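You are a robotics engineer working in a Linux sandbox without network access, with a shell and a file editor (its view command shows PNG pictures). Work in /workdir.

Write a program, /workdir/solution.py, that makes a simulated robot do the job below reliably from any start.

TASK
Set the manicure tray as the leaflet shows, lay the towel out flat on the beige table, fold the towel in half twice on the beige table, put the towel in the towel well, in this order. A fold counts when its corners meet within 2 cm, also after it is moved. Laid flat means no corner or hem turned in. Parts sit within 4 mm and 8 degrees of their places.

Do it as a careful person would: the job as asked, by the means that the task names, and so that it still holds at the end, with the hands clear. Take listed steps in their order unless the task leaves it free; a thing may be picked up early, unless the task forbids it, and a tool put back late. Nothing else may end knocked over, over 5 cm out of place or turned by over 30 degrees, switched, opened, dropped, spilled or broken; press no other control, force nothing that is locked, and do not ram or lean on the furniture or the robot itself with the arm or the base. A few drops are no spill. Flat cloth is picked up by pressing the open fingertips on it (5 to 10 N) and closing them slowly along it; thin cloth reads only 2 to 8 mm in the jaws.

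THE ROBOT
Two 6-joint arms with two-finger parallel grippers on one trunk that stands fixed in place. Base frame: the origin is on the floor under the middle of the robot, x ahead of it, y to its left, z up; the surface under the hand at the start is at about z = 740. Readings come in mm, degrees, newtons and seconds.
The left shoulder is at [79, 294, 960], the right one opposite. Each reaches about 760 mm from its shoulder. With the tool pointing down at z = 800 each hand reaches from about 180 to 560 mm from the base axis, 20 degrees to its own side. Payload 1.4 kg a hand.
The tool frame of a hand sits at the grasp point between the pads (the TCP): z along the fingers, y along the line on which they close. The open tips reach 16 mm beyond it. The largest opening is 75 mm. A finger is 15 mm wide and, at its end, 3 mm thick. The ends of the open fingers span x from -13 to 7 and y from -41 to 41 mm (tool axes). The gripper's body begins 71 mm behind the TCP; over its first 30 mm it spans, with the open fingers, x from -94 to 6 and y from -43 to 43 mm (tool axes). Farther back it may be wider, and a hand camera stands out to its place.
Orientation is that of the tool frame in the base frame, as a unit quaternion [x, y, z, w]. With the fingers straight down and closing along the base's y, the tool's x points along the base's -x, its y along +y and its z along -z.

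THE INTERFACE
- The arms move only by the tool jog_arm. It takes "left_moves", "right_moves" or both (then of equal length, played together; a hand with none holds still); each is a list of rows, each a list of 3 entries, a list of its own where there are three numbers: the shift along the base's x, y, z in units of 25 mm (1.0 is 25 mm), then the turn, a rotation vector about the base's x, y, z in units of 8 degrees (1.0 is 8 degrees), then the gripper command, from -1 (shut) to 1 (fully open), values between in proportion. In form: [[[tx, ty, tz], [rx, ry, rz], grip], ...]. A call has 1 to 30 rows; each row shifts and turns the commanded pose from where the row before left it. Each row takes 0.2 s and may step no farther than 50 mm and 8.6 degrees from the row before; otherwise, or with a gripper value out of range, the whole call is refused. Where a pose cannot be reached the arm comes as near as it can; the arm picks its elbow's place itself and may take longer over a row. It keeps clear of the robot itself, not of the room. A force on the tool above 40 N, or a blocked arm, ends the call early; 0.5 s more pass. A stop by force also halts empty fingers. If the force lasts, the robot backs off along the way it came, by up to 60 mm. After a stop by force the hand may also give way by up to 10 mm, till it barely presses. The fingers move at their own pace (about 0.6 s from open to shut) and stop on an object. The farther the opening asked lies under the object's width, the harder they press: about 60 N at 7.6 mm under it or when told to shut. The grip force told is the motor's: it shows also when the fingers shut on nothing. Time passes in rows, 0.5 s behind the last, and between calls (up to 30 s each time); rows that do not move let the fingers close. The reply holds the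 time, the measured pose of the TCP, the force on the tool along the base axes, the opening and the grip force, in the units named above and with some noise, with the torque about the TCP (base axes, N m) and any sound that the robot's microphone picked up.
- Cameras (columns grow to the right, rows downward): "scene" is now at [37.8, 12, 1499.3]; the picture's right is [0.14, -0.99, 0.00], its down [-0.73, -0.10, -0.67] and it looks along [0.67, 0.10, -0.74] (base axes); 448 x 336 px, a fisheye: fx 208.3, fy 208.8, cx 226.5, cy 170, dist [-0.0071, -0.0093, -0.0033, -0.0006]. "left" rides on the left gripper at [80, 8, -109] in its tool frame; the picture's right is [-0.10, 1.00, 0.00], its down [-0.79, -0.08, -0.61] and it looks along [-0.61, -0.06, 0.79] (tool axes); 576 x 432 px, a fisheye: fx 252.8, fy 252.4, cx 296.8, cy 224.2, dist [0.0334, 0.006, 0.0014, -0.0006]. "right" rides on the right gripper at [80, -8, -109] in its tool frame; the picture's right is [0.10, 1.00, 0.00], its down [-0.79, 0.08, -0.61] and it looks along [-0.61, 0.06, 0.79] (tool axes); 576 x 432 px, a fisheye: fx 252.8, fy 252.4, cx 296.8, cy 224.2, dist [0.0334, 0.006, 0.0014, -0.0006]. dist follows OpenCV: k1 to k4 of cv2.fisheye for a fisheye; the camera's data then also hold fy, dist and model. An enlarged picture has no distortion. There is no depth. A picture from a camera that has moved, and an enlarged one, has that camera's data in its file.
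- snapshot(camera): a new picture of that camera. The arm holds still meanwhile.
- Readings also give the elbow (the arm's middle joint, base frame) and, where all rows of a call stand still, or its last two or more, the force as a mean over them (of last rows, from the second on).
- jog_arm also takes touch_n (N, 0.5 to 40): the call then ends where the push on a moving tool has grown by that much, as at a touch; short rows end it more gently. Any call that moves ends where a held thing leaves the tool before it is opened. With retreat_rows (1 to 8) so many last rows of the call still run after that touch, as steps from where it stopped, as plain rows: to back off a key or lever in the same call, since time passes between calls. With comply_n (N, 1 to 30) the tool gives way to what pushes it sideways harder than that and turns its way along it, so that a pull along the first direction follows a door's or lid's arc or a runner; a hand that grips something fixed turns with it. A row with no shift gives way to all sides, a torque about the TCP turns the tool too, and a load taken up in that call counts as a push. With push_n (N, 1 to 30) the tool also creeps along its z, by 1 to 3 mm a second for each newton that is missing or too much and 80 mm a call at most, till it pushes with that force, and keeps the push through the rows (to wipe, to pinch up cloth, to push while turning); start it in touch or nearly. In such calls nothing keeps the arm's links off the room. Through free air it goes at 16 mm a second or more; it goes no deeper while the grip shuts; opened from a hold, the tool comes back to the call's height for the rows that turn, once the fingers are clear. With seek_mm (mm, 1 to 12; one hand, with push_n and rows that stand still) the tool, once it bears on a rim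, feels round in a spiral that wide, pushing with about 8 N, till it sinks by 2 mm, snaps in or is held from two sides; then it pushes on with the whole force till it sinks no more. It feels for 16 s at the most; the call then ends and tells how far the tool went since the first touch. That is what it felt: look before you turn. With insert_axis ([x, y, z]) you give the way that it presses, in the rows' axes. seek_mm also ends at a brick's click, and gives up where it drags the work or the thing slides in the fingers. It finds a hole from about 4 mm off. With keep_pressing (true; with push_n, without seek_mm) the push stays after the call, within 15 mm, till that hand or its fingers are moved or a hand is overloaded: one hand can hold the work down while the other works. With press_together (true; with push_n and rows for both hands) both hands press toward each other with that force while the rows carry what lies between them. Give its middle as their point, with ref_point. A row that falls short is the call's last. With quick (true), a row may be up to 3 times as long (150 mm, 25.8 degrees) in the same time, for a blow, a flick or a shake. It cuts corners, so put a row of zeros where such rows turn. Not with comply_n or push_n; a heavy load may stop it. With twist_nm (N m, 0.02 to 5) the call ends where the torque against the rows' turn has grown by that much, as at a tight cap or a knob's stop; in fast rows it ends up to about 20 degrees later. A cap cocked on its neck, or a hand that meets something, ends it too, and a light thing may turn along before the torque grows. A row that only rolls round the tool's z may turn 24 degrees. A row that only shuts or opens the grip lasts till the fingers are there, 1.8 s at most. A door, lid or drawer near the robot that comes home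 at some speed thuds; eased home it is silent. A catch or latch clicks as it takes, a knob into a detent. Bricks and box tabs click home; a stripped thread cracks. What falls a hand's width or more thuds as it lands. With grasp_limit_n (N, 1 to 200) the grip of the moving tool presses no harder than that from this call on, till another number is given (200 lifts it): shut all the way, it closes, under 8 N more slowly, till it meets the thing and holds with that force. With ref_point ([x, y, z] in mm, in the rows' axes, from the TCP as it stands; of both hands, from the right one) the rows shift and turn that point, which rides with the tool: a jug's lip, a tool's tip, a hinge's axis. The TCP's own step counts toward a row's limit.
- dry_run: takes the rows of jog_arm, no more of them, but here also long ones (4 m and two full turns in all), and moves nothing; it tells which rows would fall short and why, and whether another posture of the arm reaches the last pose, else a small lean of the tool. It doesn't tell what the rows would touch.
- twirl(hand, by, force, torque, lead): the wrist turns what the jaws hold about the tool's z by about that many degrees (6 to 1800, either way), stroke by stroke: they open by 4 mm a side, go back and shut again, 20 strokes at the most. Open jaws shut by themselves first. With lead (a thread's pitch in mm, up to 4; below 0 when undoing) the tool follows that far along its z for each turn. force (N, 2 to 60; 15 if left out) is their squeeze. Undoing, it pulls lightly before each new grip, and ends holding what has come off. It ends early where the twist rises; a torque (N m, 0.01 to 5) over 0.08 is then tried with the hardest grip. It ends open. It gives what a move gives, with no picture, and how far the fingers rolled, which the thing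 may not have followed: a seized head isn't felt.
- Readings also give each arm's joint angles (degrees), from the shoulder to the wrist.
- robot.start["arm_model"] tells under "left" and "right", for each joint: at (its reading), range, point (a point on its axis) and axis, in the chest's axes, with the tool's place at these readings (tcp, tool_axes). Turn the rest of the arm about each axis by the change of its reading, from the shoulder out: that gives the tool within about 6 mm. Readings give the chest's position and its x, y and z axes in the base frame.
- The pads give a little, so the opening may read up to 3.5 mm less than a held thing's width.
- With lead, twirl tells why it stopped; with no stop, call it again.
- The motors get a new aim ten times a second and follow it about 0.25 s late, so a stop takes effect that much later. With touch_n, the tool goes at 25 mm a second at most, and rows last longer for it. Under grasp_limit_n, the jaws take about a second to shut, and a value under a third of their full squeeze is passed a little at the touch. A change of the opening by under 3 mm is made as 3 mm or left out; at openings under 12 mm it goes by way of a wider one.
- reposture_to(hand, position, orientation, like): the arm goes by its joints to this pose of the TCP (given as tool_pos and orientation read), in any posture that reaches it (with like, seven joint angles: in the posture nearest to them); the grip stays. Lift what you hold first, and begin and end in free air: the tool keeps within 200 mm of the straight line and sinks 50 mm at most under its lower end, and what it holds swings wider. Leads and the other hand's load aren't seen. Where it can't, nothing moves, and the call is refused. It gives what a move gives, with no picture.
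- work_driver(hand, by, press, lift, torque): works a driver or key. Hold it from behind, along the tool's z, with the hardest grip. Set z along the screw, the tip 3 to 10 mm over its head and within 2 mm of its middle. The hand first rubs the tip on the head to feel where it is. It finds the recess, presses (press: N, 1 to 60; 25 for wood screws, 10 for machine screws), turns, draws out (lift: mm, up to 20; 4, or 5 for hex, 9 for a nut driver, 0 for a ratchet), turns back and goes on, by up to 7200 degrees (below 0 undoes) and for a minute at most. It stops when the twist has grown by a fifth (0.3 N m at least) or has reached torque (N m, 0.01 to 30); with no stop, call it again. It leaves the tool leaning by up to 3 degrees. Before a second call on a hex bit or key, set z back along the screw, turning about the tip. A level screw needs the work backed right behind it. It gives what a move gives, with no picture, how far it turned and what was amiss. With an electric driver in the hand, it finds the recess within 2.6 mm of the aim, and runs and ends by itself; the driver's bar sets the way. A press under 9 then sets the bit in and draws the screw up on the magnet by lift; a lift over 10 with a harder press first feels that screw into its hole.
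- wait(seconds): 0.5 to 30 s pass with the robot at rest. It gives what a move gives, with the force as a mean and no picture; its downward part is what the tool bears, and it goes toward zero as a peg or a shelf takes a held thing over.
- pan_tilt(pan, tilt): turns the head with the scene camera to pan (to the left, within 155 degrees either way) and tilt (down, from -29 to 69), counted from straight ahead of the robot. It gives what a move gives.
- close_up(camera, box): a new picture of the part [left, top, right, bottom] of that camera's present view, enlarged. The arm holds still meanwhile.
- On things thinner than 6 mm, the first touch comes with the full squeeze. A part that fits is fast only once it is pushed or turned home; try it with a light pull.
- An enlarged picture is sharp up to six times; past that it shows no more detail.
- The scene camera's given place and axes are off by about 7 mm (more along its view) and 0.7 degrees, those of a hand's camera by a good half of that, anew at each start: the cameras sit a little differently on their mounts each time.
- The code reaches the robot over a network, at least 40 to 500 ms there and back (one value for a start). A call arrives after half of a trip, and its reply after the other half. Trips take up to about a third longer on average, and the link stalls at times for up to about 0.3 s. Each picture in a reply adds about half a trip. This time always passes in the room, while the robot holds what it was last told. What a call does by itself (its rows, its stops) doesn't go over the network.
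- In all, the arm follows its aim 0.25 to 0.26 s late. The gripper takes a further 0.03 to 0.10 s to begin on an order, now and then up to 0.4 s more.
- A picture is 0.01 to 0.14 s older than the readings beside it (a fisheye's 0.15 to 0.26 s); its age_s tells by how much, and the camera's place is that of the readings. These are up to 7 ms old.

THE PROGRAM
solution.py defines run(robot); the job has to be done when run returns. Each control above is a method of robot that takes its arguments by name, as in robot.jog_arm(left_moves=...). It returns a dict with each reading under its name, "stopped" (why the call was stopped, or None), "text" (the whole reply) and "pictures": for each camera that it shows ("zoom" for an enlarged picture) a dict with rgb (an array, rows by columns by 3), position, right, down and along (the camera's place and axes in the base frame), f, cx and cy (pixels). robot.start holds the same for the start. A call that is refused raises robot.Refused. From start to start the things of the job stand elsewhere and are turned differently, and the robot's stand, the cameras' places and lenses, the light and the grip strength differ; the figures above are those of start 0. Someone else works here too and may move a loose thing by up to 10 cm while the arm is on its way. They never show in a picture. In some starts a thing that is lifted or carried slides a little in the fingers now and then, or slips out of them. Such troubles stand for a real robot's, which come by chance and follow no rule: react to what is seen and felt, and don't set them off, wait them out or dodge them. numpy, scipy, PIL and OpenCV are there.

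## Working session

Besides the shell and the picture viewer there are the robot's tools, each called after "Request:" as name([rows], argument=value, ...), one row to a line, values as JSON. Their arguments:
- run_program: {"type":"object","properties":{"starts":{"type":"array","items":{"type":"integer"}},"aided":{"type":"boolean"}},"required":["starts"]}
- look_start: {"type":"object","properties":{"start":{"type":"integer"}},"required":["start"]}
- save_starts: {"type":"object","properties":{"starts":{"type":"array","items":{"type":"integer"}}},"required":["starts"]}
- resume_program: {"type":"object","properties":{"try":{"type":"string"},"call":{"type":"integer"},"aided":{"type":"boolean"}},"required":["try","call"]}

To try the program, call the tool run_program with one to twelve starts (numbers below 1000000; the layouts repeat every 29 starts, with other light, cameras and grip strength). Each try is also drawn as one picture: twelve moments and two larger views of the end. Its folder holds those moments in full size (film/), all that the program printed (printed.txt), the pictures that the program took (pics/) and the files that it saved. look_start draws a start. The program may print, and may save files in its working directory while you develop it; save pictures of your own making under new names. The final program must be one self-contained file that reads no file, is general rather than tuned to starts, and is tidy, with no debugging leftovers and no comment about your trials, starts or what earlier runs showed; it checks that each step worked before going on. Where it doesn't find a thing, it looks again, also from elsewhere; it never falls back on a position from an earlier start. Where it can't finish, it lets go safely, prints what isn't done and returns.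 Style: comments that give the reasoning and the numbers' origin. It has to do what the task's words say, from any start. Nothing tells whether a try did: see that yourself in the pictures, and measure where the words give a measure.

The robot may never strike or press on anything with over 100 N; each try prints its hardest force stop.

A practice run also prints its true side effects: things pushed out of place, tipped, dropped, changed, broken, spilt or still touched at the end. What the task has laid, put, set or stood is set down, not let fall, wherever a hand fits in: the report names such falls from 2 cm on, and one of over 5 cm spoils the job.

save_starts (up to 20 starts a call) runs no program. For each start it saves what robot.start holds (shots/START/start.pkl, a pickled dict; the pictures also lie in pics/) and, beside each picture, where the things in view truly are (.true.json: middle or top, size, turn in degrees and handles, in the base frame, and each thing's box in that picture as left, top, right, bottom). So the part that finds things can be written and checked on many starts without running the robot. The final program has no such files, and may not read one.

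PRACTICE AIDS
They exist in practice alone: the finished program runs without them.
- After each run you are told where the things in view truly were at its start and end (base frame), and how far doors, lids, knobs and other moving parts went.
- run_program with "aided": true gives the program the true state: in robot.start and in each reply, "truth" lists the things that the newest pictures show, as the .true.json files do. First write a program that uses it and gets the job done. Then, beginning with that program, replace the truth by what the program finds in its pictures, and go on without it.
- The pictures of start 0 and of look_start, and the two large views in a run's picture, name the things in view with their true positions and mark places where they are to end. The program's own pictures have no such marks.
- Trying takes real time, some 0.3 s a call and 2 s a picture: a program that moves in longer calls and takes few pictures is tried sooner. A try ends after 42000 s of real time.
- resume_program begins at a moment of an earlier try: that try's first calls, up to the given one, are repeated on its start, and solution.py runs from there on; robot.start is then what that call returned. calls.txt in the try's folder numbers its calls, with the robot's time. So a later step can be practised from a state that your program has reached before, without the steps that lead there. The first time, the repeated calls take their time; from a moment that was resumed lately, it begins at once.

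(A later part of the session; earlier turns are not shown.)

```bash
cd /workdir && cat src/m_cloth.py src/o_fold.py
```

```text
CLOTH_Z = TABLE_Z + 4.0                         # the top of one layer
LAYER = 3.0                                     # one layer's thickness under a finger


class Pinch:
    """Where the hand stands as it closes on cloth.

    On a heap (no layers given) both fingers close on xy. At a hem the inner finger
    pins the layers at xy while the outer one sweeps along the table and pushes them up."""

    def __init__(self, xy, inward, yaw, pitch, opening, layers):
        self.xy, self.inward, self.opening, self.layers = np.array(xy[:2]), inward, opening, layers
        self.yaw, self.pitch, self.R, self.edge = yaw, pitch, tool_R(yaw, pitch), np.clip(0.6 * pitch - 3, -9, 6)
        self.hold = np.array([self.edge, 0.0, 13.0])        # where the cloth leaves the fingers (tool axes)
        self.cost = self.askew = 0.0

    def pose(self, width):
        # The hand leans so that both fingers bear, till the cloth has buckled up between them.
        width = max(width, 5.0 + 2 * LAYER * self.layers)
        turn = rot(np.cross(self.inward, UP) * math.asin(LAYER * self.layers / max(width, 0.6 * self.opening)))
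        middle = at(self.xy, TABLE_Z + LAYER * max(self.layers, 1)) - turn @ self.inward * width / 2 * (self.layers > 0)
        return middle - turn @ self.R @ [self.edge, 0, TIP], turn @ self.R

    def hover(self):
        p, R = self.pose(self.opening)
        return p + 45 * UP, R

    def turned(self, inward):
        """The tool's axes once the cloth is turned, lying level, to run along inward."""
        return rz(direction(inward) - direction(self.inward) + self.askew) @ self.R

    def closing(self, inward):
        return direction(self.turned(inward)[:, 1])


class Postures:
    """Ways for an arm to hold cloth at about one point, with their costs."""

    def __init__(self, points, axes, joints, gaps, cost=None, shapes=None):
        self.points, self.axes, self.joints, self.gaps, self.cost, self.shapes = points, axes, joints, gaps, cost, shapes


class Carriage:
    """The postures in which an arm can hold cloth along a way, and the best run through them."""

    PITCH, ROLL, SPIN = combinations([-20, -10, 0, 12, 25, 38, 50, 62, 75, 90], [-40, -25, -12, 0, 12, 25, 40], range(-108, 109, 18))
    # Where the hand has no room, the cloth may be held this far off the way.
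    DODGES = np.array([[0, 0, 0], [0, 15, 8], [0, -15, 0], [0, 0, 25], [-30, 10, 0], [0, 15, 45], [-60, 15, 10], [0, 0, 75]], float)

    LEANS = np.array([ry(a) @ rx(b) for a in (-30, -20, -10, 0, 10, 20, 30) for b in (-12, 0, 12)])

    def __init__(self, room, arm, pinch, points, inward, level):
        self.layers = [Postures(points[:1], arm.pose()[1][None], arm.joints()[None], room.gaps_to_things(arm, [arm.joints()], 10.0)[0])]
        hold, wanted = pinch.hold, pinch.R if inward is None else pinch.turned(inward)
        for k, point in enumerate(points[1:], 1):
            R = np.vstack([tool_R(arm.heading(point), self.PITCH, self.ROLL) @ rz(self.SPIN), wanted @ self.LEANS])
            # Jaws that end turned against the cloth, or that slant it, leave it twisted.
            late = (k / (len(points) - 1)) ** 4
            slant, turn = np.degrees(np.arccos(np.clip(R[:, 2] @ wanted[2], -1, 1))), wrap(direction(R[..., 1]) - direction(wanted[:, 1]))
            awkward = (0, late, 1)[level] * 0.025 * slant ** 2 + (inward is not None) * late * (0.02 * turn ** 2 + 0.5 * (level > 0) * np.abs(turn))
            found = []
            for dodge in self.DODGES:
                joints = arm.inverse(point + dodge - R @ hold, R)
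                # Only postures that the arm can get to from the last point are worth testing.
                some = (arm.margin(joints) > 3) & (spatial.distance.cdist(joints, self.layers[-1].joints, "chebyshev").min(1) < 45)
                if some.any():
                    gaps, (centres, radii) = room.gaps_to_things(arm, joints[some], 10.0)
                    cost = awkward[some] + strain(arm, joints[some]) + nearness(gaps) + (0.4 + 0.6 * late) * np.linalg.norm(dodge)
                    best = np.argsort(cost)[:400]
                    found.append((np.tile(point + dodge, (len(best), 1)), R[some][best], joints[some][best], gaps[best],
                                  cost[best], centres[:, best].swapaxes(0, 1)))
                    if cost.min() < 25 + 0.7 * np.linalg.norm(dodge):
                        break
            if not found:
                raise NoWay("the cloth cannot be carried so far")
            *columns, centres = map(np.concatenate, zip(*found))
            self.layers.append(Postures(*columns, (centres.swapaxes(0, 1), radii)))
        self.keys = self.shapes = None

    def choose(self, others=None, caution=0.0):
        """Picks tool axes that change little and keep clear of the other arm's shapes."""
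        best, backs = np.zeros(1), []
        for k, (last, layer) in enumerate(zip(self.layers, self.layers[1:])):
            turn = np.arccos(np.clip((layer.axes.reshape(-1, 9) @ last.axes.reshape(-1, 9).T - 1) / 2, -1, 1))
            # The camera, 150 mm from the cloth, must not swing farther than there is room at both ends.
            swing = np.clip(150 * turn - np.clip(layer.gaps[:, None], 8, None) - np.clip(last.gaps, 8, None), 0, None)
            total = (best + 0.008 * np.degrees(turn) ** 2 + 0.05 * swing ** 2
                     + 0.002 * spatial.distance.cdist(layer.joints, last.joints, "sqeuclidean"))
            best = total.min(1) + layer.cost + (nearness(gaps_between(layer.shapes, others[k]) - caution) if others else 0)
            backs.append(total.argmin(1))
        k, self.keys, self.shapes = best.argmin(), [], []
        for layer, back in zip(self.layers[:0:-1], backs[::-1]):
            self.keys.insert(0, (layer.points[k], layer.axes[k]))
            self.shapes.insert(0, (layer.shapes[0][:, k], layer.shapes[1]))
            k = back[k]
        self.keys.insert(0, (self.layers[0].points[0], self.layers[0].axes[0]))


class ClothHands:
    """Pinching, carrying and letting go of cloth with one hand or both."""

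    def __init__(self, rig):
        self.rig, self.room = rig, rig.room
        self.held = {}                          # the pinch of each arm that holds cloth
        self.ends = {}

    def pinches(self, arm, xy, inward, opening, layers=0, give=40, end=None, beside=()):
        """The ways to pinch at xy, closing within give degrees of inward, the best first.

        With end, (place, inward), the wrist must also have room to turn the cloth that way;
        beside are the shapes of the other arm where that is to come."""
        found = []
        for off, sense, pitch in zip(*combinations(range(-give, give + 1, 10), (-90, 90), (-30, -20, -10, 0, 10, 20, 30, 38, 44, 49))):
            way = rz(off) @ at(inward, 0)
            pinch = Pinch(xy, way, direction(way) + sense, pitch, opening, layers)
            pinch.askew, pinch.cost = off, 16 * (off / max(give, 1)) ** 2 + 0.012 * pitch ** 2 * (1.5 if pitch < 0 else 1)
            if end:
                pinch.cost += min(0.1 * max(abs(wrap(pinch.closing(end[1]) - 90 - arm.heading(end[0]))) - 95, 0) ** 2, 120)
            found.append(pinch)
        costs = np.array([pinch.cost for pinch in found])
        for width, poses in ((opening, [p.hover() for p in found]), (opening, [p.pose(opening) for p in found]),
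                             (10.0, [p.pose(10.0) for p in found])):
            joints = arm.inverse(*map(np.array, zip(*poses)))
            costs[arm.margin(joints) < 2] = np.inf
            some = costs < 300
            if some.any():
                gaps, shapes = self.room.gaps_to_things(arm, joints[some], width)
                for other in [self.room.other_arm(arm), *beside]:
                    gaps = np.minimum(gaps, gaps_between(shapes, other))
                costs[some] += (nearness(gaps) + strain(arm, joints[some])) / 3
        for pinch, cost in zip(found, costs):
            pinch.cost = cost
        return [found[k] for k in np.argsort(costs) if costs[k] < 300]

    def take(self, arm, xy, inward, opening, layers=0, give=40, end=None, beside=(), check=None):
        """Pinches the cloth; jaws that stay empty try again, wider and deeper.

        A heap looks longer than it is by its height's shadow, so there they try nearer to the head."""
        for more in (0.0, 7.0, 14.0):
            ways = self.pinches(arm, xy + more * (inward if layers else -3 * unit(xy)), inward, min(opening + more, 75.0), layers, give, end, beside)
            for pinch in ways[:2] + ways[3::4][:4]:
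                try:
                    down = [arm.inverse(*pinch.pose(mm)) for mm in (pinch.opening, 10.0)]
                    self.room.travel(arm, arm.inverse(*pinch.hover()), pinch.opening, then=down)
                    break
                except NoWay:
                    continue
            else:
                raise Trouble("the %s hand cannot get at the cloth" % arm.hand)
            if check and not more:
                check()
            self.held[arm] = pinch
            if self.pinch(arm, pinch) > EMPTY + 0.5:
                return pinch
            self.let_go({arm: np.zeros(2)}, 30.0)
        raise Trouble("the %s hand got no cloth" % arm.hand)

    def pinch(self, arm, pinch):
        """Presses the open tips on the cloth and closes them slowly; returns what the jaws read."""
        p, R = pinch.pose(pinch.opening)
        arm.through([(p + 12 * UP, R)], step=12.0)
        arm.settle(p + 12 * UP, R, mm=1.5, tries=2)
        way = arm.commands(arm.solve(line([arm.pose(), (p, R)], 4.0)))
        push = arm.pressing([0, 0, -max(6.0, 3.5 + pinch.layers)])
        widths = list(np.arange(pinch.opening - 4, 4, -4.0)) + [0.0] * 3
        closing = arm.commands(arm.solve([pinch.pose(mm) for mm in widths]), arm.inverse(p, R))
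        try:
            drive({arm: (way + [way[-1] + push * k for k in (0.5, 1, 1)] + [q + push for q in closing],
                         [grip_for(mm) for mm in [pinch.opening] * (3 + len(way)) + widths])}, grasp_limit_n=200)
        except Trouble:
            if arm.opening >= EMPTY:
                raise
        return arm.opening

    def holding(self, arm):
        p, R = arm.pose()
        return p + R @ self.held[arm].hold

    def plan_carry(self, ways, spacing, step, inward, level):
        """True joint angles for each row, {arm: joints}, that take the cloth along its ways."""
        points = {arm: np.vstack([self.holding(arm), way]) for arm, way in ways.items()}
        length = np.max([np.linalg.norm(np.diff(p, axis=0), axis=1) for p in points.values()], 0)
        marks = np.concatenate([[0.0]] + [k + np.linspace(0, 1, int(mm / spacing) + 2)[1:] for k, mm in enumerate(length)])
        runs = {arm: Carriage(self.room, arm, self.held[arm], np.array([np.interp(marks, np.arange(len(p)), c) for c in p.T]).T,
                              inward and inward[arm], level) for arm, p in points.items()}
        first, second = list(runs.values())[0], list(runs.values())[-1]
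        if first is second:
            first.choose([self.room.other_arm(*ways)] * len(marks), self.room.caution)
        else:
            # Each arm in turn makes the best of where the other has chosen to be.
            second.choose()
            for one, other in ((first, second), (second, first)) * 2:
                one.choose(other.shapes, self.room.caution)
        keys = {arm: run.keys for arm, run in runs.items()}
        rows = np.max([[max(mm / step, deg / 6.0, 0.5) for mm, deg in map(pose_gap, way[:-1], way[1:])] for way in keys.values()], 0)
        ends = np.r_[0, np.cumsum(rows)]
        # Speed rises over the first three rows and falls over the last three, so that the cloth swings little.
        count = int(ends[-1]) + 4
        speed = np.minimum(1, np.minimum(np.arange(count) + 1, count - np.arange(count)) / 4)
        times = np.interp(np.cumsum(speed) / speed.sum() * ends[-1], ends, np.arange(len(ends)))
        poses = {arm: [between(way[k], way[k + 1], t - k) for t in times for k in [min(int(t), len(way) - 2)]] for arm, way in keys.items()}
        return {arm: arm.solve([(p - R @ self.held[arm].hold, R) for p, R in way]) for arm, way in poses.items()}

    def carry(self, ways, step=20.0, inward=None, level=0, still=2, exact=False):
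        """Takes the held cloth through points, {arm: points}, the hands in step with each other.

        With inward, {arm: direction}, the hands turn the cloth so; with level 1 it ends level, with 2 it stays so.
        With exact, nothing moves unless they can end within 18 mm and 15 degrees of what is asked."""
        for caution, spacing in ((0.0, 65.0), (10.0, 40.0), (24.0, 28.0)):
            with self.room.careful(caution):
                joints = self.plan_carry(ways, spacing, step, inward, level)
            gaps = [self.room.gaps_to_things(arm, [arm.joints()] + way, 10.0)[0] for arm, way in joints.items()]
            if all(g.min() > min(g[0], 6.0) - 5 for g in gaps) and allowed(joints):
                break
        else:
            raise NoWay("no clear way to carry the cloth")
        for arm, way in joints.items() if exact else ():
            (p, R), pinch = arm.forward(way[-1]), self.held[arm]
            if np.linalg.norm(p + R @ pinch.hold - ways[arm][-1]) > 18 or abs(wrap(direction(R[:, 1]) - pinch.closing(inward[arm]))) > 15:
                raise NoWay("the hand cannot bring the cloth there")
        commands = {arm: arm.commands(way) for arm, way in joints.items()}
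        self.ends = {arm: arm.forward(way[-1]) for arm, way in joints.items()}
        drive({arm: (way + way[-1:] * still, [arm.grip] * (len(way) + still)) for arm, way in commands.items()})
        if min(arm.opening for arm in ways) < EMPTY:
            raise Trouble("the cloth slipped out")

    def settle(self):
        """Makes up for what the hands have fallen short of the end of their last way."""
        for arm, pose in self.ends.items():
            arm.settle(*pose, mm=1.5, tries=2)

    def let_go(self, ways, opening=50.0, wipe=0.0):
        """Opens with the inner finger at rest, then wipes the hem outward and rises; {arm: outward}."""
        plans = {}
        for arm, outward in ways.items():
            p, R = arm.pose()
            out = at(outward, 0)
            spread = (opening - arm.opening) / 2 * abs(R[:, 1] @ out)
            offsets = [out * spread * t for t in (0.2, 0.5, 0.8, 1, 1)] + [out * (spread + wipe * t) + 8 * UP for t in (0, 0.33, 0.66, 1)]
            offsets += [offsets[-1] + mm * UP for mm in (10, 25, 45)]
            joints = [arm.joints()]
            least = min(self.room.gaps(arm, joints, opening)[0] - 1, 12.0)
            for d in offsets:
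                # Where a thing or a joint's limit is in the way, the hand only rises.
                here = arm.forward(joints[-1])[0]
                for q in (arm.inverse(p + d, R), arm.inverse(at(here, p[2] + d[2]), R), joints[-1]):
                    if arm.margin(q) > 0 and self.room.gaps(arm, [q], opening)[0] > least:
                        break
                joints.append(q)
            widths = arm.opening + (opening - arm.opening) * np.minimum(1, np.arange(1, len(joints)) / 3.5)
            plans[arm] = arm.commands(joints[1:]), [grip_for(mm) for mm in widths]
            self.held.pop(arm, None)
        drive(plans)


# Outlines (length and width) between which the corners of a fold can meet within 2 cm. True
# folds measure 172 by 268 and 180 by 140, with the layers' thickness and the tubes at the creases.
FOLDED = {1: ((160, 255), (186, 286)), 2: ((160, 122), (198, 158))}
INNER_SHIFT, EDGE_DEPTH = 10.0, 44.0


class Folding:
    """Folds the flat towel twice and puts it in the well.

    Each flap is let go a little above the layer under it: there the pinched loop springs
    open freely, while on the cloth it would stay as a wave or drag that layer along."""

    def __init__(self, towel):
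        self.towel, self.rig, self.hands, self.arm = towel, towel.rig, towel.hands, towel.left
        R, p = tray_pose(self.rig.tray)
        self.well, self.to_holes = (p + R @ at(WELL_CENTRE, 0))[:2], R[:2, 1]
        self.side, self.site = self.choose_site()

    def edge_hold(self, side, middle, ahead, length, width):
        """Where the second fold takes the left edge (side 1) or the right one: both layers, near its middle."""
        outward = side * left_of(ahead)
        return middle + (70 - length / 2) * ahead + (width / 2 - EDGE_DEPTH) * outward, -outward, EDGE_DEPTH + 14, 2, 10

    def choose_site(self):
        """The side at which the second fold starts, and a site with room for that even if the towel lands 12 mm off."""
        best = np.inf, 1, self.towel.site
        for cost, site in sites(self.rig, 210):
            for side in (1, -1):
                total = cost + 0.5 * max(290 - site.origin[0], 0)
                for off in (12, 0):
                    ways = total < best[0] and self.hands.pinches(self.arm, *self.edge_hold(side, site.at(100, 130 + side * off), site.ahead, 172, 266))
                    total += 0.12 * ways[0].cost if ways else 50 if off else np.inf
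                best = min(best, (total, side, site), key=lambda choice: choice[0])
        return best[1:]

    def is_folded(self, outline, times):
        sizes, (low, high) = outline.rectangle()[2], FOLDED[times]
        return (sizes > low).all() and (sizes < high).all() and outline.area > 0.86 * sizes.prod()

    def beyond_well(self, outline):
        """By how many mm the outline passes the well's rim."""
        return (np.abs((outline.points - self.well) @ np.c_[left_of(self.to_holes), self.to_holes]) - WELL_HALF).max()

    def first_fold(self, hem):
        """Hangs the towel from its near hem, lays its lower half down, and brings the held hem back to the free one."""
        towel, site = self.towel, self.site
        towel.take_hem(hem)
        towel.carry_hem(hem, [(40, HANG + 45), (-10, HANG + 45)], 24, still=4, site=site)
        # The way goes a little too far at first, so that the free hem is drawn out flat.
        towel.carry_hem(hem, [(0, HANG + 10), (120, HANG - 45), (225, 122), (205, 132)], 14, 1, site=site)
        tips = [tip.xy for tip in towel.see().tips() if tip.crisp]
        right, left = (min(tips, key=lambda xy: np.linalg.norm(xy - site.at(15, across)), default=site.origin) for across in (0, TOWEL_SHORT))
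        if abs(np.linalg.norm(left - right) - TOWEL_SHORT) > 20:
            raise Trouble("the free hem has not come down flat")
        across = unit(left - right)
        # In the second fold the inner layer needs 20 mm less cloth, so it is laid toward the side that stays.
        landed = Site((right + left - across * TOWEL_SHORT) / 2 - (self.side * INNER_SHIFT + 6) * across, -left_of(across))
        towel.carry_hem(hem, [(166, 130), (104, 86), (DEPTH - 6, DROP)], 10, 1, site=landed)
        self.hands.settle()
        self.hands.let_go({arm: -landed.ahead for arm in hem.holds})

    def second_fold(self, outline):
        """Takes both layers at a side edge, near their corners, and lays them over on the other edge."""
        middle, ahead, (length, width) = outline.sides()
        hold = self.edge_hold(self.side, middle, ahead, length, width)
        outward, reach = -hold[1], width / 2 - EDGE_DEPTH
        near = hold[0] - reach * outward
        self.hands.take(self.arm, *hold, check=self.towel.still_there)
        # Up and down at about 45 degrees the flap hangs slack and pulls at nothing.
        way = [(0.8 * reach, 0, 30), (0, 0, reach + 14), (3 - 0.55 * reach, 0, 0.45 * reach + 30), (9 - reach, 0, 44)]
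        self.hands.carry({self.arm: [at(near + s * outward + k * ahead, TABLE_Z + z) for s, k, z in way]}, 10, {self.arm: -outward}, 2)
        self.hands.settle()
        self.hands.let_go({self.arm: -outward})

    def put_in_well(self, outline):
        """Carries the towel by its four hems, which keeps them in place, and draws it in over a rim so that it trails."""
        arm, hands, floor = self.arm, self.hands, TABLE_Z + TRAY_FLOOR
        middle, ahead, (length, _) = outline.rectangle()
        hold, hang, lengthwise = length / 2 - 58, length - 58, left_of(self.to_holes)
        pinch = hands.take(arm, middle - hold * ahead, ahead, 73.0, 4.7, 10, check=self.towel.still_there)
        over = middle + (0.6 * hang - hold) * ahead
        hands.carry({arm: [at(middle + (10 - hold) * ahead, TABLE_Z + 50), at(over, TABLE_Z + hang + 15), at(over, 1000)]}, 14, {arm: ahead}, 2)
        for lead in sorted((lengthwise, -lengthwise), key=lambda way: abs(wrap(pinch.closing(-way) - 90 - arm.heading(self.well)))):
            way = [at(self.well + (hold + s) * lead, z) for s, z in
                   ((-200, 1000), (-200, floor + hang + 50), (-130, floor + 125), (-55, floor + 72), (0, floor + 36))]
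            try:
                hands.carry({arm: way}, 12, {arm: -lead}, 2, exact=True)
                return hands.let_go({arm: lead})
            except NoWay:
                continue
        hands.carry({arm: [at(over, TABLE_Z + hang + 50), at(middle - (hold + 20) * ahead, TABLE_Z + 36)]}, 12, {arm: ahead}, 2)
        hands.let_go({arm: -ahead})
        raise Trouble("the hand finds no way into the well")

    def finish(self):
        """Looks, and takes the step that what it sees calls for, till the towel is in the well."""
        towel, done, folds = self.towel, [], 0
        for _ in range(26):
            if done[-1:] == [self.put_in_well]:
                beyond = self.beyond_well(towel.look(TABLE_Z + 22))
                if beyond > 12:
                    raise Trouble("the towel lies %.0f mm over the well's rim" % beyond)
                return
            outline = towel.look()
            if folds and self.is_folded(outline, folds) and done[-3:] != [None] * 3:
                step, arguments = self.second_fold if folds == 1 else self.put_in_well, (outline,)
            else:
                step, arguments = towel.next_step(outline, done, folds > 0)
                folds = 0
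                if step == towel.lay_toward and towel.is_flat(outline) and towel.plan_hem(*arguments, self.site):
                    step = self.first_fold
            try:
                towel.last = step.__name__
                step(*arguments)
                done.append(step)
                folds += step in (self.first_fold, self.second_fold)
            except Trouble as trouble:
                done.append(None)
                towel.put_down(trouble)
        raise Trouble("the towel would not lie flat and fold")
```

```bash
cd /workdir && cat tools/devcloth.py && tail -20 solution.py
```

```text
def show(robot,rig,tag,zoom=True):
    rig.overview(); t=robot.truth['towel']; c=np.array(t['own_corners'])
    if zoom:
        m=np.array(t['centre'],float); rig.close_view(m+np.array([[-200,-200,0],[200,200,0],[-200,200,0],[200,-200,0]]))
    print(tag,'call',robot.n,'t',robot.t,c.astype(int).tolist(),'open',t['lies_open'],'top',t['top_z'],'sides',np.linalg.norm(c-np.roll(c,-1,0),axis=1).astype(int))
    return np.array([mine(rig,robot,p) for p in c])
def mine(rig,robot,p):
    t=robot.truth['manicure tray']; return rz(rig.tray[2]-t['yaw'])@(np.array(p,float)-[t['centre'][0],t['centre'][1],0])+[rig.tray[0],rig.tray[1],0]
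def P(*a): return np.array(a,float)
def pinch(a,xy,R,opening=38,force=5,z=757):
    g=np.r_[xy[:2],z+40]; g0=opening/37.5-1
    a.through([(g+[0,0,50],R),(g,R)],grip=g0); a.settle(g,R,mm=2,tries=2)
    a.through([(np.r_[g[:2],z],R)],step=8,still=1)
    base=a.q+a.lag; d=a.pressing([0,0,-force])
    a._send([base+d*.5,base+d,base+d]+[base+d]*10,[g0]*3+list(np.linspace(g0,-1,8))+[-1,-1]); print('pinch',a.pose()[0],a.force,a.opening)
def load_cal(robot):
    rig=Rig(robot)
    for l,r,fix,head,tray in CALS:
        if np.linalg.norm(np.r_[l,r]-np.r_[robot.start['left_tool_pos'],robot.start['right_tool_pos']])<3:
            for a,f in zip(rig.arms.values(),fix): a.set_fix(np.array(f))
            rig.head_fix=tuple(np.array(h) for h in head); robot.pan_tilt(pan=0,tilt=60)
            rig.rest_both()
            rig.overview(); rig.set_tray(np.array(tray)); rig.find_table(); return rig
    rig.calibrate(); checkpoint(robot,'cal',rig)
    pickle.dump((robot.start['left_tool_pos'],robot.start['right_tool_pos'],[a.fix for a in rig.arms.values()],rig.head_fix,rig.tray),open('cal.pkl','wb'))
    return rig
_n=[0]
def seen(robot,T,tag,o=None):
    o=o or T.look(); t=robot.truth['towel']; c=np.array([mine(T.rig,robot,p) for p in t['own_corners']])
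    print(tag,'call',robot.n,'t',int(robot.t),c.astype(int).tolist(),'open',t['lies_open'],'top',t['top_z'],'sides',np.linalg.norm(c-np.roll(c,-1,0),axis=1).astype(int),'area',int(o.area/100),'rect',o.rectangle()[2].round())
    D=spatial.distance.pdist(c[:,:2])
    if 'fold' in tag or 'well' in tag: n=o.rectangle()[1]; print('   GAPS',D.round(),((c-c[c[:,2].argmin()])[:,:2]@np.c_[n,left_of(n)]).round().astype(int).tolist(),c[:,2].astype(int))
    im=T.plan.rgb.copy(); px=lambda p: tuple(T.plan.to_px(p).round().astype(int).tolist())
    for t in o.tips(): cv2.line(im,px(t.xy-4*t.inward),px(t.xy-16*t.inward),(0,255,0) if t.crisp else (255,255,0),2)
    for k,p in enumerate(c): cv2.circle(im,px(p),3+3*k,(255,0,0),1)
    im=np.ascontiguousarray(im.transpose(1,0,2)[::-1,::-1]); im=cv2.resize(im,None,fx=.7,fy=.7,interpolation=cv2.INTER_AREA); cv2.putText(im,tag,(3,14),0,.5,(255,255,255),1)
    _n[0]+=1; cv2.imwrite('t%02d.png'%_n[0],im[...,::-1]); pickle.dump((T.plan.rgb,T.plan.low,o.points,c),open('t%02d.pkl'%_n[0],'wb'))
    return o,c
def corners(robot,rig): return np.array([mine(rig,robot,p) for p in robot.truth['towel']['own_corners']])
def rescue(T,e):
    print(' TROUBLE',e)
    for a in (T.left,T.right):
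        p,R=a.pose()
        if p[2]<1150:
            a.jaws(40)
            try: a.through([(p+40*UP,R)])
            except Trouble: pass
def true_solids(rig,robot):
    for n,t in robot.truth.items():
        if n in ('manicure tray','towel','beige table','towel well') or 'centre' not in t: continue
        c=mine(rig,robot,t['centre']); s=np.array(t['size'])/2
        if t.get('tilt',0)>5: s[:]=s.max()
        rig.room.solids[n]=Solid(c,rz(t['yaw']),s)
    R,p=tray_pose(rig.tray)
    for n,h in dict(lotion=99,cleanser=84,block=85,file=110,cup=42,jar=44,pot=36,pusher=112).items():
        x,y,r,_=HOLES[n]; rig.room.solids['set '+n]=Solid(p+R@[x,y,6+h/2],R,[r+2,r+2,h/2],True)
def film(rig,tag):
    v=rig.overview(); im=cv2.resize(v.rgb[90:336,60:300],None,fx=1.5,fy=1.5,interpolation=cv2.INTER_CUBIC); cv2.putText(im,tag,(3,14),0,.5,(255,255,255),1)
    _n[0]+=1; cv2.imwrite('t%02d.png'%_n[0],im[...,::-1])
def fences(a,b): m=at((a[:2]+b[:2])/2,0); return (m,unit(at(a[:2]-b[:2],0))),(m,unit(at(b[:2]-a[:2],0)))
def handpic(a,tag,size=60):
    v=a.look(); p,R=a.pose(); z=a.look_closely(v,p+R[:,2]*14+np.array([[size,0,0],[-size,0,0],[0,size,0],[0,-size,0]]),0)
    im=cv2.resize(z.rgb,(380,380),interpolation=cv2.INTER_AREA); cv2.putText(im,tag,(3,14),0,.5,(255,255,255),1)
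    _n[0]+=1; cv2.imwrite('t%02d.png'%_n[0],im[...,::-1])

def spy(robot,T,pics=True):
    look=T.look; H=T.hands; pinch=H.pinch; k=[0]
    def look2(*a):
        o=look(*a); seen(robot,T,str(getattr(T,'last',None)),o); k[0]+=1; checkpoint(robot,'%d'%robot.n,T.rig); return o
    def pinch2(a,p,*args):
        w=pinch(a,p,*args); print(' pinch',a.hand,p.xy,'L',p.layers,'op',p.opening,'cost %.0f yaw %.0f tilt %.0f'%(p.cost,direction(p.R[:,1])-90,math.degrees(math.acos(min(1,-p.R[2,2])))),'->',w)
        if pics and p.layers: handpic(a,'%s L%d %.1f'%(a.hand,p.layers,w))
        return w
    T.look=look2; H.pinch=pinch2
def blockers(rig,arm,q,op=50,lim=45):
    C,r=arm_shapes(arm,[q],op); c=C[0,0]; out={n:(round((s.distance(c)-r).min()),int((s.distance(c)-r).argmin())) for n,s in list(rig.room.solids.items())+[('body%d'%k,b) for k,b in enumerate(rig.room.body)] if (s.distance(c)-r).min()<lim}
    g=gaps_between((C,r),rig.room.other_arm(arm))[0]
    if g<lim: out['arm']=round(g)
    return out
def tell_stops(rig):
    global drive
    d=drive
    def drive(plans,**k):
        try: d(plans,**k)
        except Trouble as e:
            print('  STOP',str(e)[:150],[(a.hand,a.joints().round().tolist(),blockers(rig,a,a.joints(),a.opening)) for a in rig.arms.values()]); raise
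def watch(robot,T):
    H=T.hands; let_go=H.let_go; carry=H.carry; last={}
    def carry2(ways,*a,**k):
        carry(ways,*a,**k)
        inward=a[1] if len(a)>1 else None
        for arm,w in ways.items():
            R=arm.pose()[1]; W=H.held[arm].turned(inward[arm]) if inward else R
            last[arm]='%s miss %s slant %.0f yaw %.0f'%(arm.hand[0],(H.holding(arm)-w[-1]).round().astype(int).tolist(),math.degrees(math.acos(min(1,R[2]@W[2]))),wrap(direction(R[:,1])-direction(W[:,1])))
    def let2(ways,*a,**k):
        if getattr(T,'last','') in ('first_fold','second_fold','put_in_well','lay_toward'):
            T.rig.overview(); print('  let',[last.get(x) for x in ways],[H.holding(x)[:2].round().astype(int).tolist() for x in ways],corners(robot,T.rig).round().astype(int).tolist())
        let_go(ways,*a,**k)
    H.carry=carry2; H.let_go=let2
def capped(T,N):
    look=T.look; n=[0]
    def f(*a):
        o=look(*a); n[0]+=1
        if n[0]>=N and not a: raise SystemError('cap')
        return o
    T.look=f
def slide(T,xy,vec,force,top=7,opening=40):
    a=T.left; R=tool_R(wrap(direction(vec),180),0); p=at(xy,TABLE_Z+TIP+top)
    T.rig.room.travel(a,a.inverse(p+45*UP,R),opening); a.through([(p+12*UP,R)],step=12); a.settle(p+12*UP,R,mm=1.5,tries=2)
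    way=a.commands(a.solve(line([a.pose(),(p,R)],4.0))); push=a.pressing([0,0,-force])
    drive({a:(way+[way[-1]+push*k for k in (.5,1,1)],[a.grip]*(len(way)+3))}); p0=a.pose()[0]; f0=a.force; aim=np.zeros(2); log=[]
    for _ in range(4):
        miss=vec-(a.pose()[0]-p0)[:2]
        if np.linalg.norm(miss)<1.5: break
        way=a.commands(a.solve(line([(p+at(aim,0),R),(p+at(aim+miss,0),R)],3.0)),a.inverse(p+at(aim,0),R)); aim=aim+miss
        drive({a:([q+push for q in way+way[-1:]*2],[a.grip]*(len(way)+2))}); log.append((a.pose()[0]-p0).round(1).tolist())
    here=a.pose()[0]; a.through([(here+10*UP,R),(here+45*UP,R)],step=5)
    print(' slide',xy,vec,force,'z %.1f'%(p0[2]-TABLE_Z-TIP),f0,log)
NAMES=dict(cleanser='cleanser bottle',lotion='hand lotion bottle',file='salon file',block='shine block',jar='cuticle cream jar',cup='soaking cup',pusher='cuticle pusher',pot='dappen pot')
def pack(s): return dict(view=s.view.__dict__,table=s.table,doubt=s.doubt,fingers=s.fingers and (s.fingers[0].__dict__,s.fingers[1].astype(np.uint8)))
def pose_of(t): return t and (t.p,t.R,t.quality)
def record(robot,S,keep=True):
    F=S.finder; rig=S.rig; n=[0]; cur={}
    def dump(tag,**d):
        n[0]+=1
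        if keep: pickle.dump(dict(d,solids={k:v.__dict__ for k,v in rig.room.solids.items()},tray=rig.tray,front=rig.front,side=rig.side,truth=dict(robot.truth)),open('r%03d_%s.pkl'%(n[0],tag),'wb'))
    def wrap_(o,name,f):
        g=getattr(o,name); setattr(o,name,lambda *a,**k: f(g,*a,**k))
    def vs(name,p):
        t=robot.truth[NAMES[name]]; return '%s tilt %.0f/%d q %.2f'%((p.middle-mine(rig,robot,t['centre'])).round().astype(int).tolist(),p.tilt,t['tilt'],p.quality) if p else None
    def search(g,name,sights,low,high):
        p=g(name,sights,low,high)
        if cur.get('sights') is not sights: cur['sights']=sights; dump('survey',sights=[pack(s) for s in sights],low=low,high=high)
        t=robot.truth[NAMES[name]]
        if n[0]>1 or not p or p.quality<.4 or abs(p.tilt-t['tilt'])>5 or np.linalg.norm(p.middle-mine(rig,robot,t['centre']))>9: print(' found',name,vs(name,p))
        return p
    wrap_(F,'search',search)
    def closer(g,*a): cur['close']=g(*a); return cur['close']
    wrap_(F,'closer',closer)
    def look_again(g,arm,name,s):
        before=F.parts[name]; p=None
        try: p=g(arm,name,s); return p
        finally:
            dump('pick_'+name,sight=pack(cur['close']),guess=pose_of(before),found=pose_of(p),tool=arm.pose())
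            print('  look',p and '%s tilt %.0f q %.2f'%(p.middle-before.middle,p.tilt,p.quality))
    wrap_(S,'look_again',look_again)
    def pick(g,name,m):
        cur['name']=name; z=m.part.R.T@m.pose[1]
        print(name,'t %d call %d'%(robot.t,robot.n),m.arm.hand,'cost %.0f lean %.0f width %.0f/%.0f'%(m.cost,math.degrees(math.atan2(-z[2,0],-z[2,2])),m.width,m.opening),'STOP%d'%m.goal.tilt if np.linalg.norm(m.goal.p-S.hole(name).p)>1 else ''); return g(name,m)
    wrap_(S,'pick',pick)
    for a in rig.arms.values():
        def jaws(g,o,*x,**k):
            w=g(o,*x,**k)
            if o==0 and 'name' in cur and k.get('grasp_limit_n',0)<30: print('  grip',w)
            return w
        wrap_(a,'jaws',jaws)
    def see_held(g,arm):
        before=S.held; s=g(arm); h=S.held; dump('held_'+cur['name'],sight=pack(cur['close']),guess=pose_of(before),found=pose_of(h),tool=arm.pose(),opening=arm.opening,filled=S.filled()); turn=np.degrees(rotvec(h.R@before.R.T))
        if h is before or np.linalg.norm(h.p-before.p)>2.5 or np.linalg.norm(turn)>3: print('  held op %.1f'%arm.opening,'foot',h.p-before.p,'turn',turn,'SAME' if h is before else '')
        return s
    wrap_(S,'see_held',see_held)
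    def see_tray(g,sight,name):
        fit=fit_tray(sight.view,rig.tray,S.filled()+[name],near=True); R,p=sight.view.R@fit.R,sight.view.p+sight.view.R@fit.t; d=S.hole(name,(R,p)).p-S.hole(name).p
        if fit.count<100 or fit.share<.55 or np.linalg.norm(d)>3: print('  tray n %d share %.2f'%(fit.count,fit.share),d)
        return g(sight,name)
    wrap_(S,'see_tray',see_tray)
    def lower(g,arm,p,R):
        ok=g(arm,p,R); print('  lower','P'*ok[1],arm.pose()[0]-p); return ok
    wrap_(S,'lower',lower)
    def footed(g,part,sights):
        p=g(part,sights); name=[n for n in SHAPES if SHAPES[n] is part.shape][0]
        if name=='file' or p.quality<.3:
            dump('set_'+name,sight=pack(sights[0]),guess=pose_of(part),found=pose_of(p)); t=robot.truth[NAMES[name]]
            print('   true',name,(mine(rig,robot,t['centre'])-S.hole(name).middle).round(1),t['tilt'])
        return p
    wrap_(F,'footed',footed)
def report(robot,S):
    S.rig.rest_both(); S.rig.overview(); S.rig.close_view(S.rig.tray_corners(),12); out=[]
    for n in ORDER:
        t=robot.truth[NAMES[n]]; d=mine(S.rig,robot,t['centre'])-S.hole(n).middle
        if np.linalg.norm(d)>3.5 or t['tilt']>5: out.append((n,d.round().tolist(),t['tilt']))
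    print('PARTS t %d'%robot.t,'OK' if not out else out)
def fake_set(rig,robot):
    S=Setting(rig); true_solids(rig,robot); S.finder.find_board()
    for k in [k for k in rig.room.solids if k.startswith('set ') or k=='manicure board']: del rig.room.solids[k]
    for n in ORDER: S.finder.note(n,S.hole(n))
    return S
def report(robot,S):
    S.rig.rest_both(); S.rig.overview(); S.rig.close_view(S.rig.tray_corners(),12); out=[]
    for n in ORDER:
        t=robot.truth[NAMES[n]]; d=mine(S.rig,robot,t['centre'])-S.hole(n).middle
        if np.linalg.norm(d)>3.5 or t['tilt']>5: out.append((n,d.round().tolist(),t['tilt']))
    print('PARTS t %d'%robot.t,'OK' if not out else out)
def fake_set(rig,robot):
    S=Setting(rig); true_solids(rig,robot); S.finder.find_board()
    for k in [k for k in rig.room.solids if k.startswith('set ') or k=='manicure board']: del rig.room.solids[k]
    for n in ORDER: S.finder.note(n,S.hole(n))
    return S
def run(robot):
    robot=Counted(robot); rig=load_cal(robot); tell_stops(rig); S=fake_set(rig,robot)
    try:
        S.make_room(rig.tray.copy()); T=Towel(rig); spy(robot,T,False); F=Folding(T); watch(robot,T)
        print('site',T.site.origin,'%.0f'%direction(T.site.ahead),'fold',F.side,F.site.origin,'%.0f'%direction(F.site.ahead),rig.front,rig.side); capped(T,9)
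        F.finish(); print('DONE')
    except (Trouble,SystemError) as e: print('TROUBLE',e)
    except Exception:
        import traceback; print('EXC',traceback.format_exc()[-700:])
```

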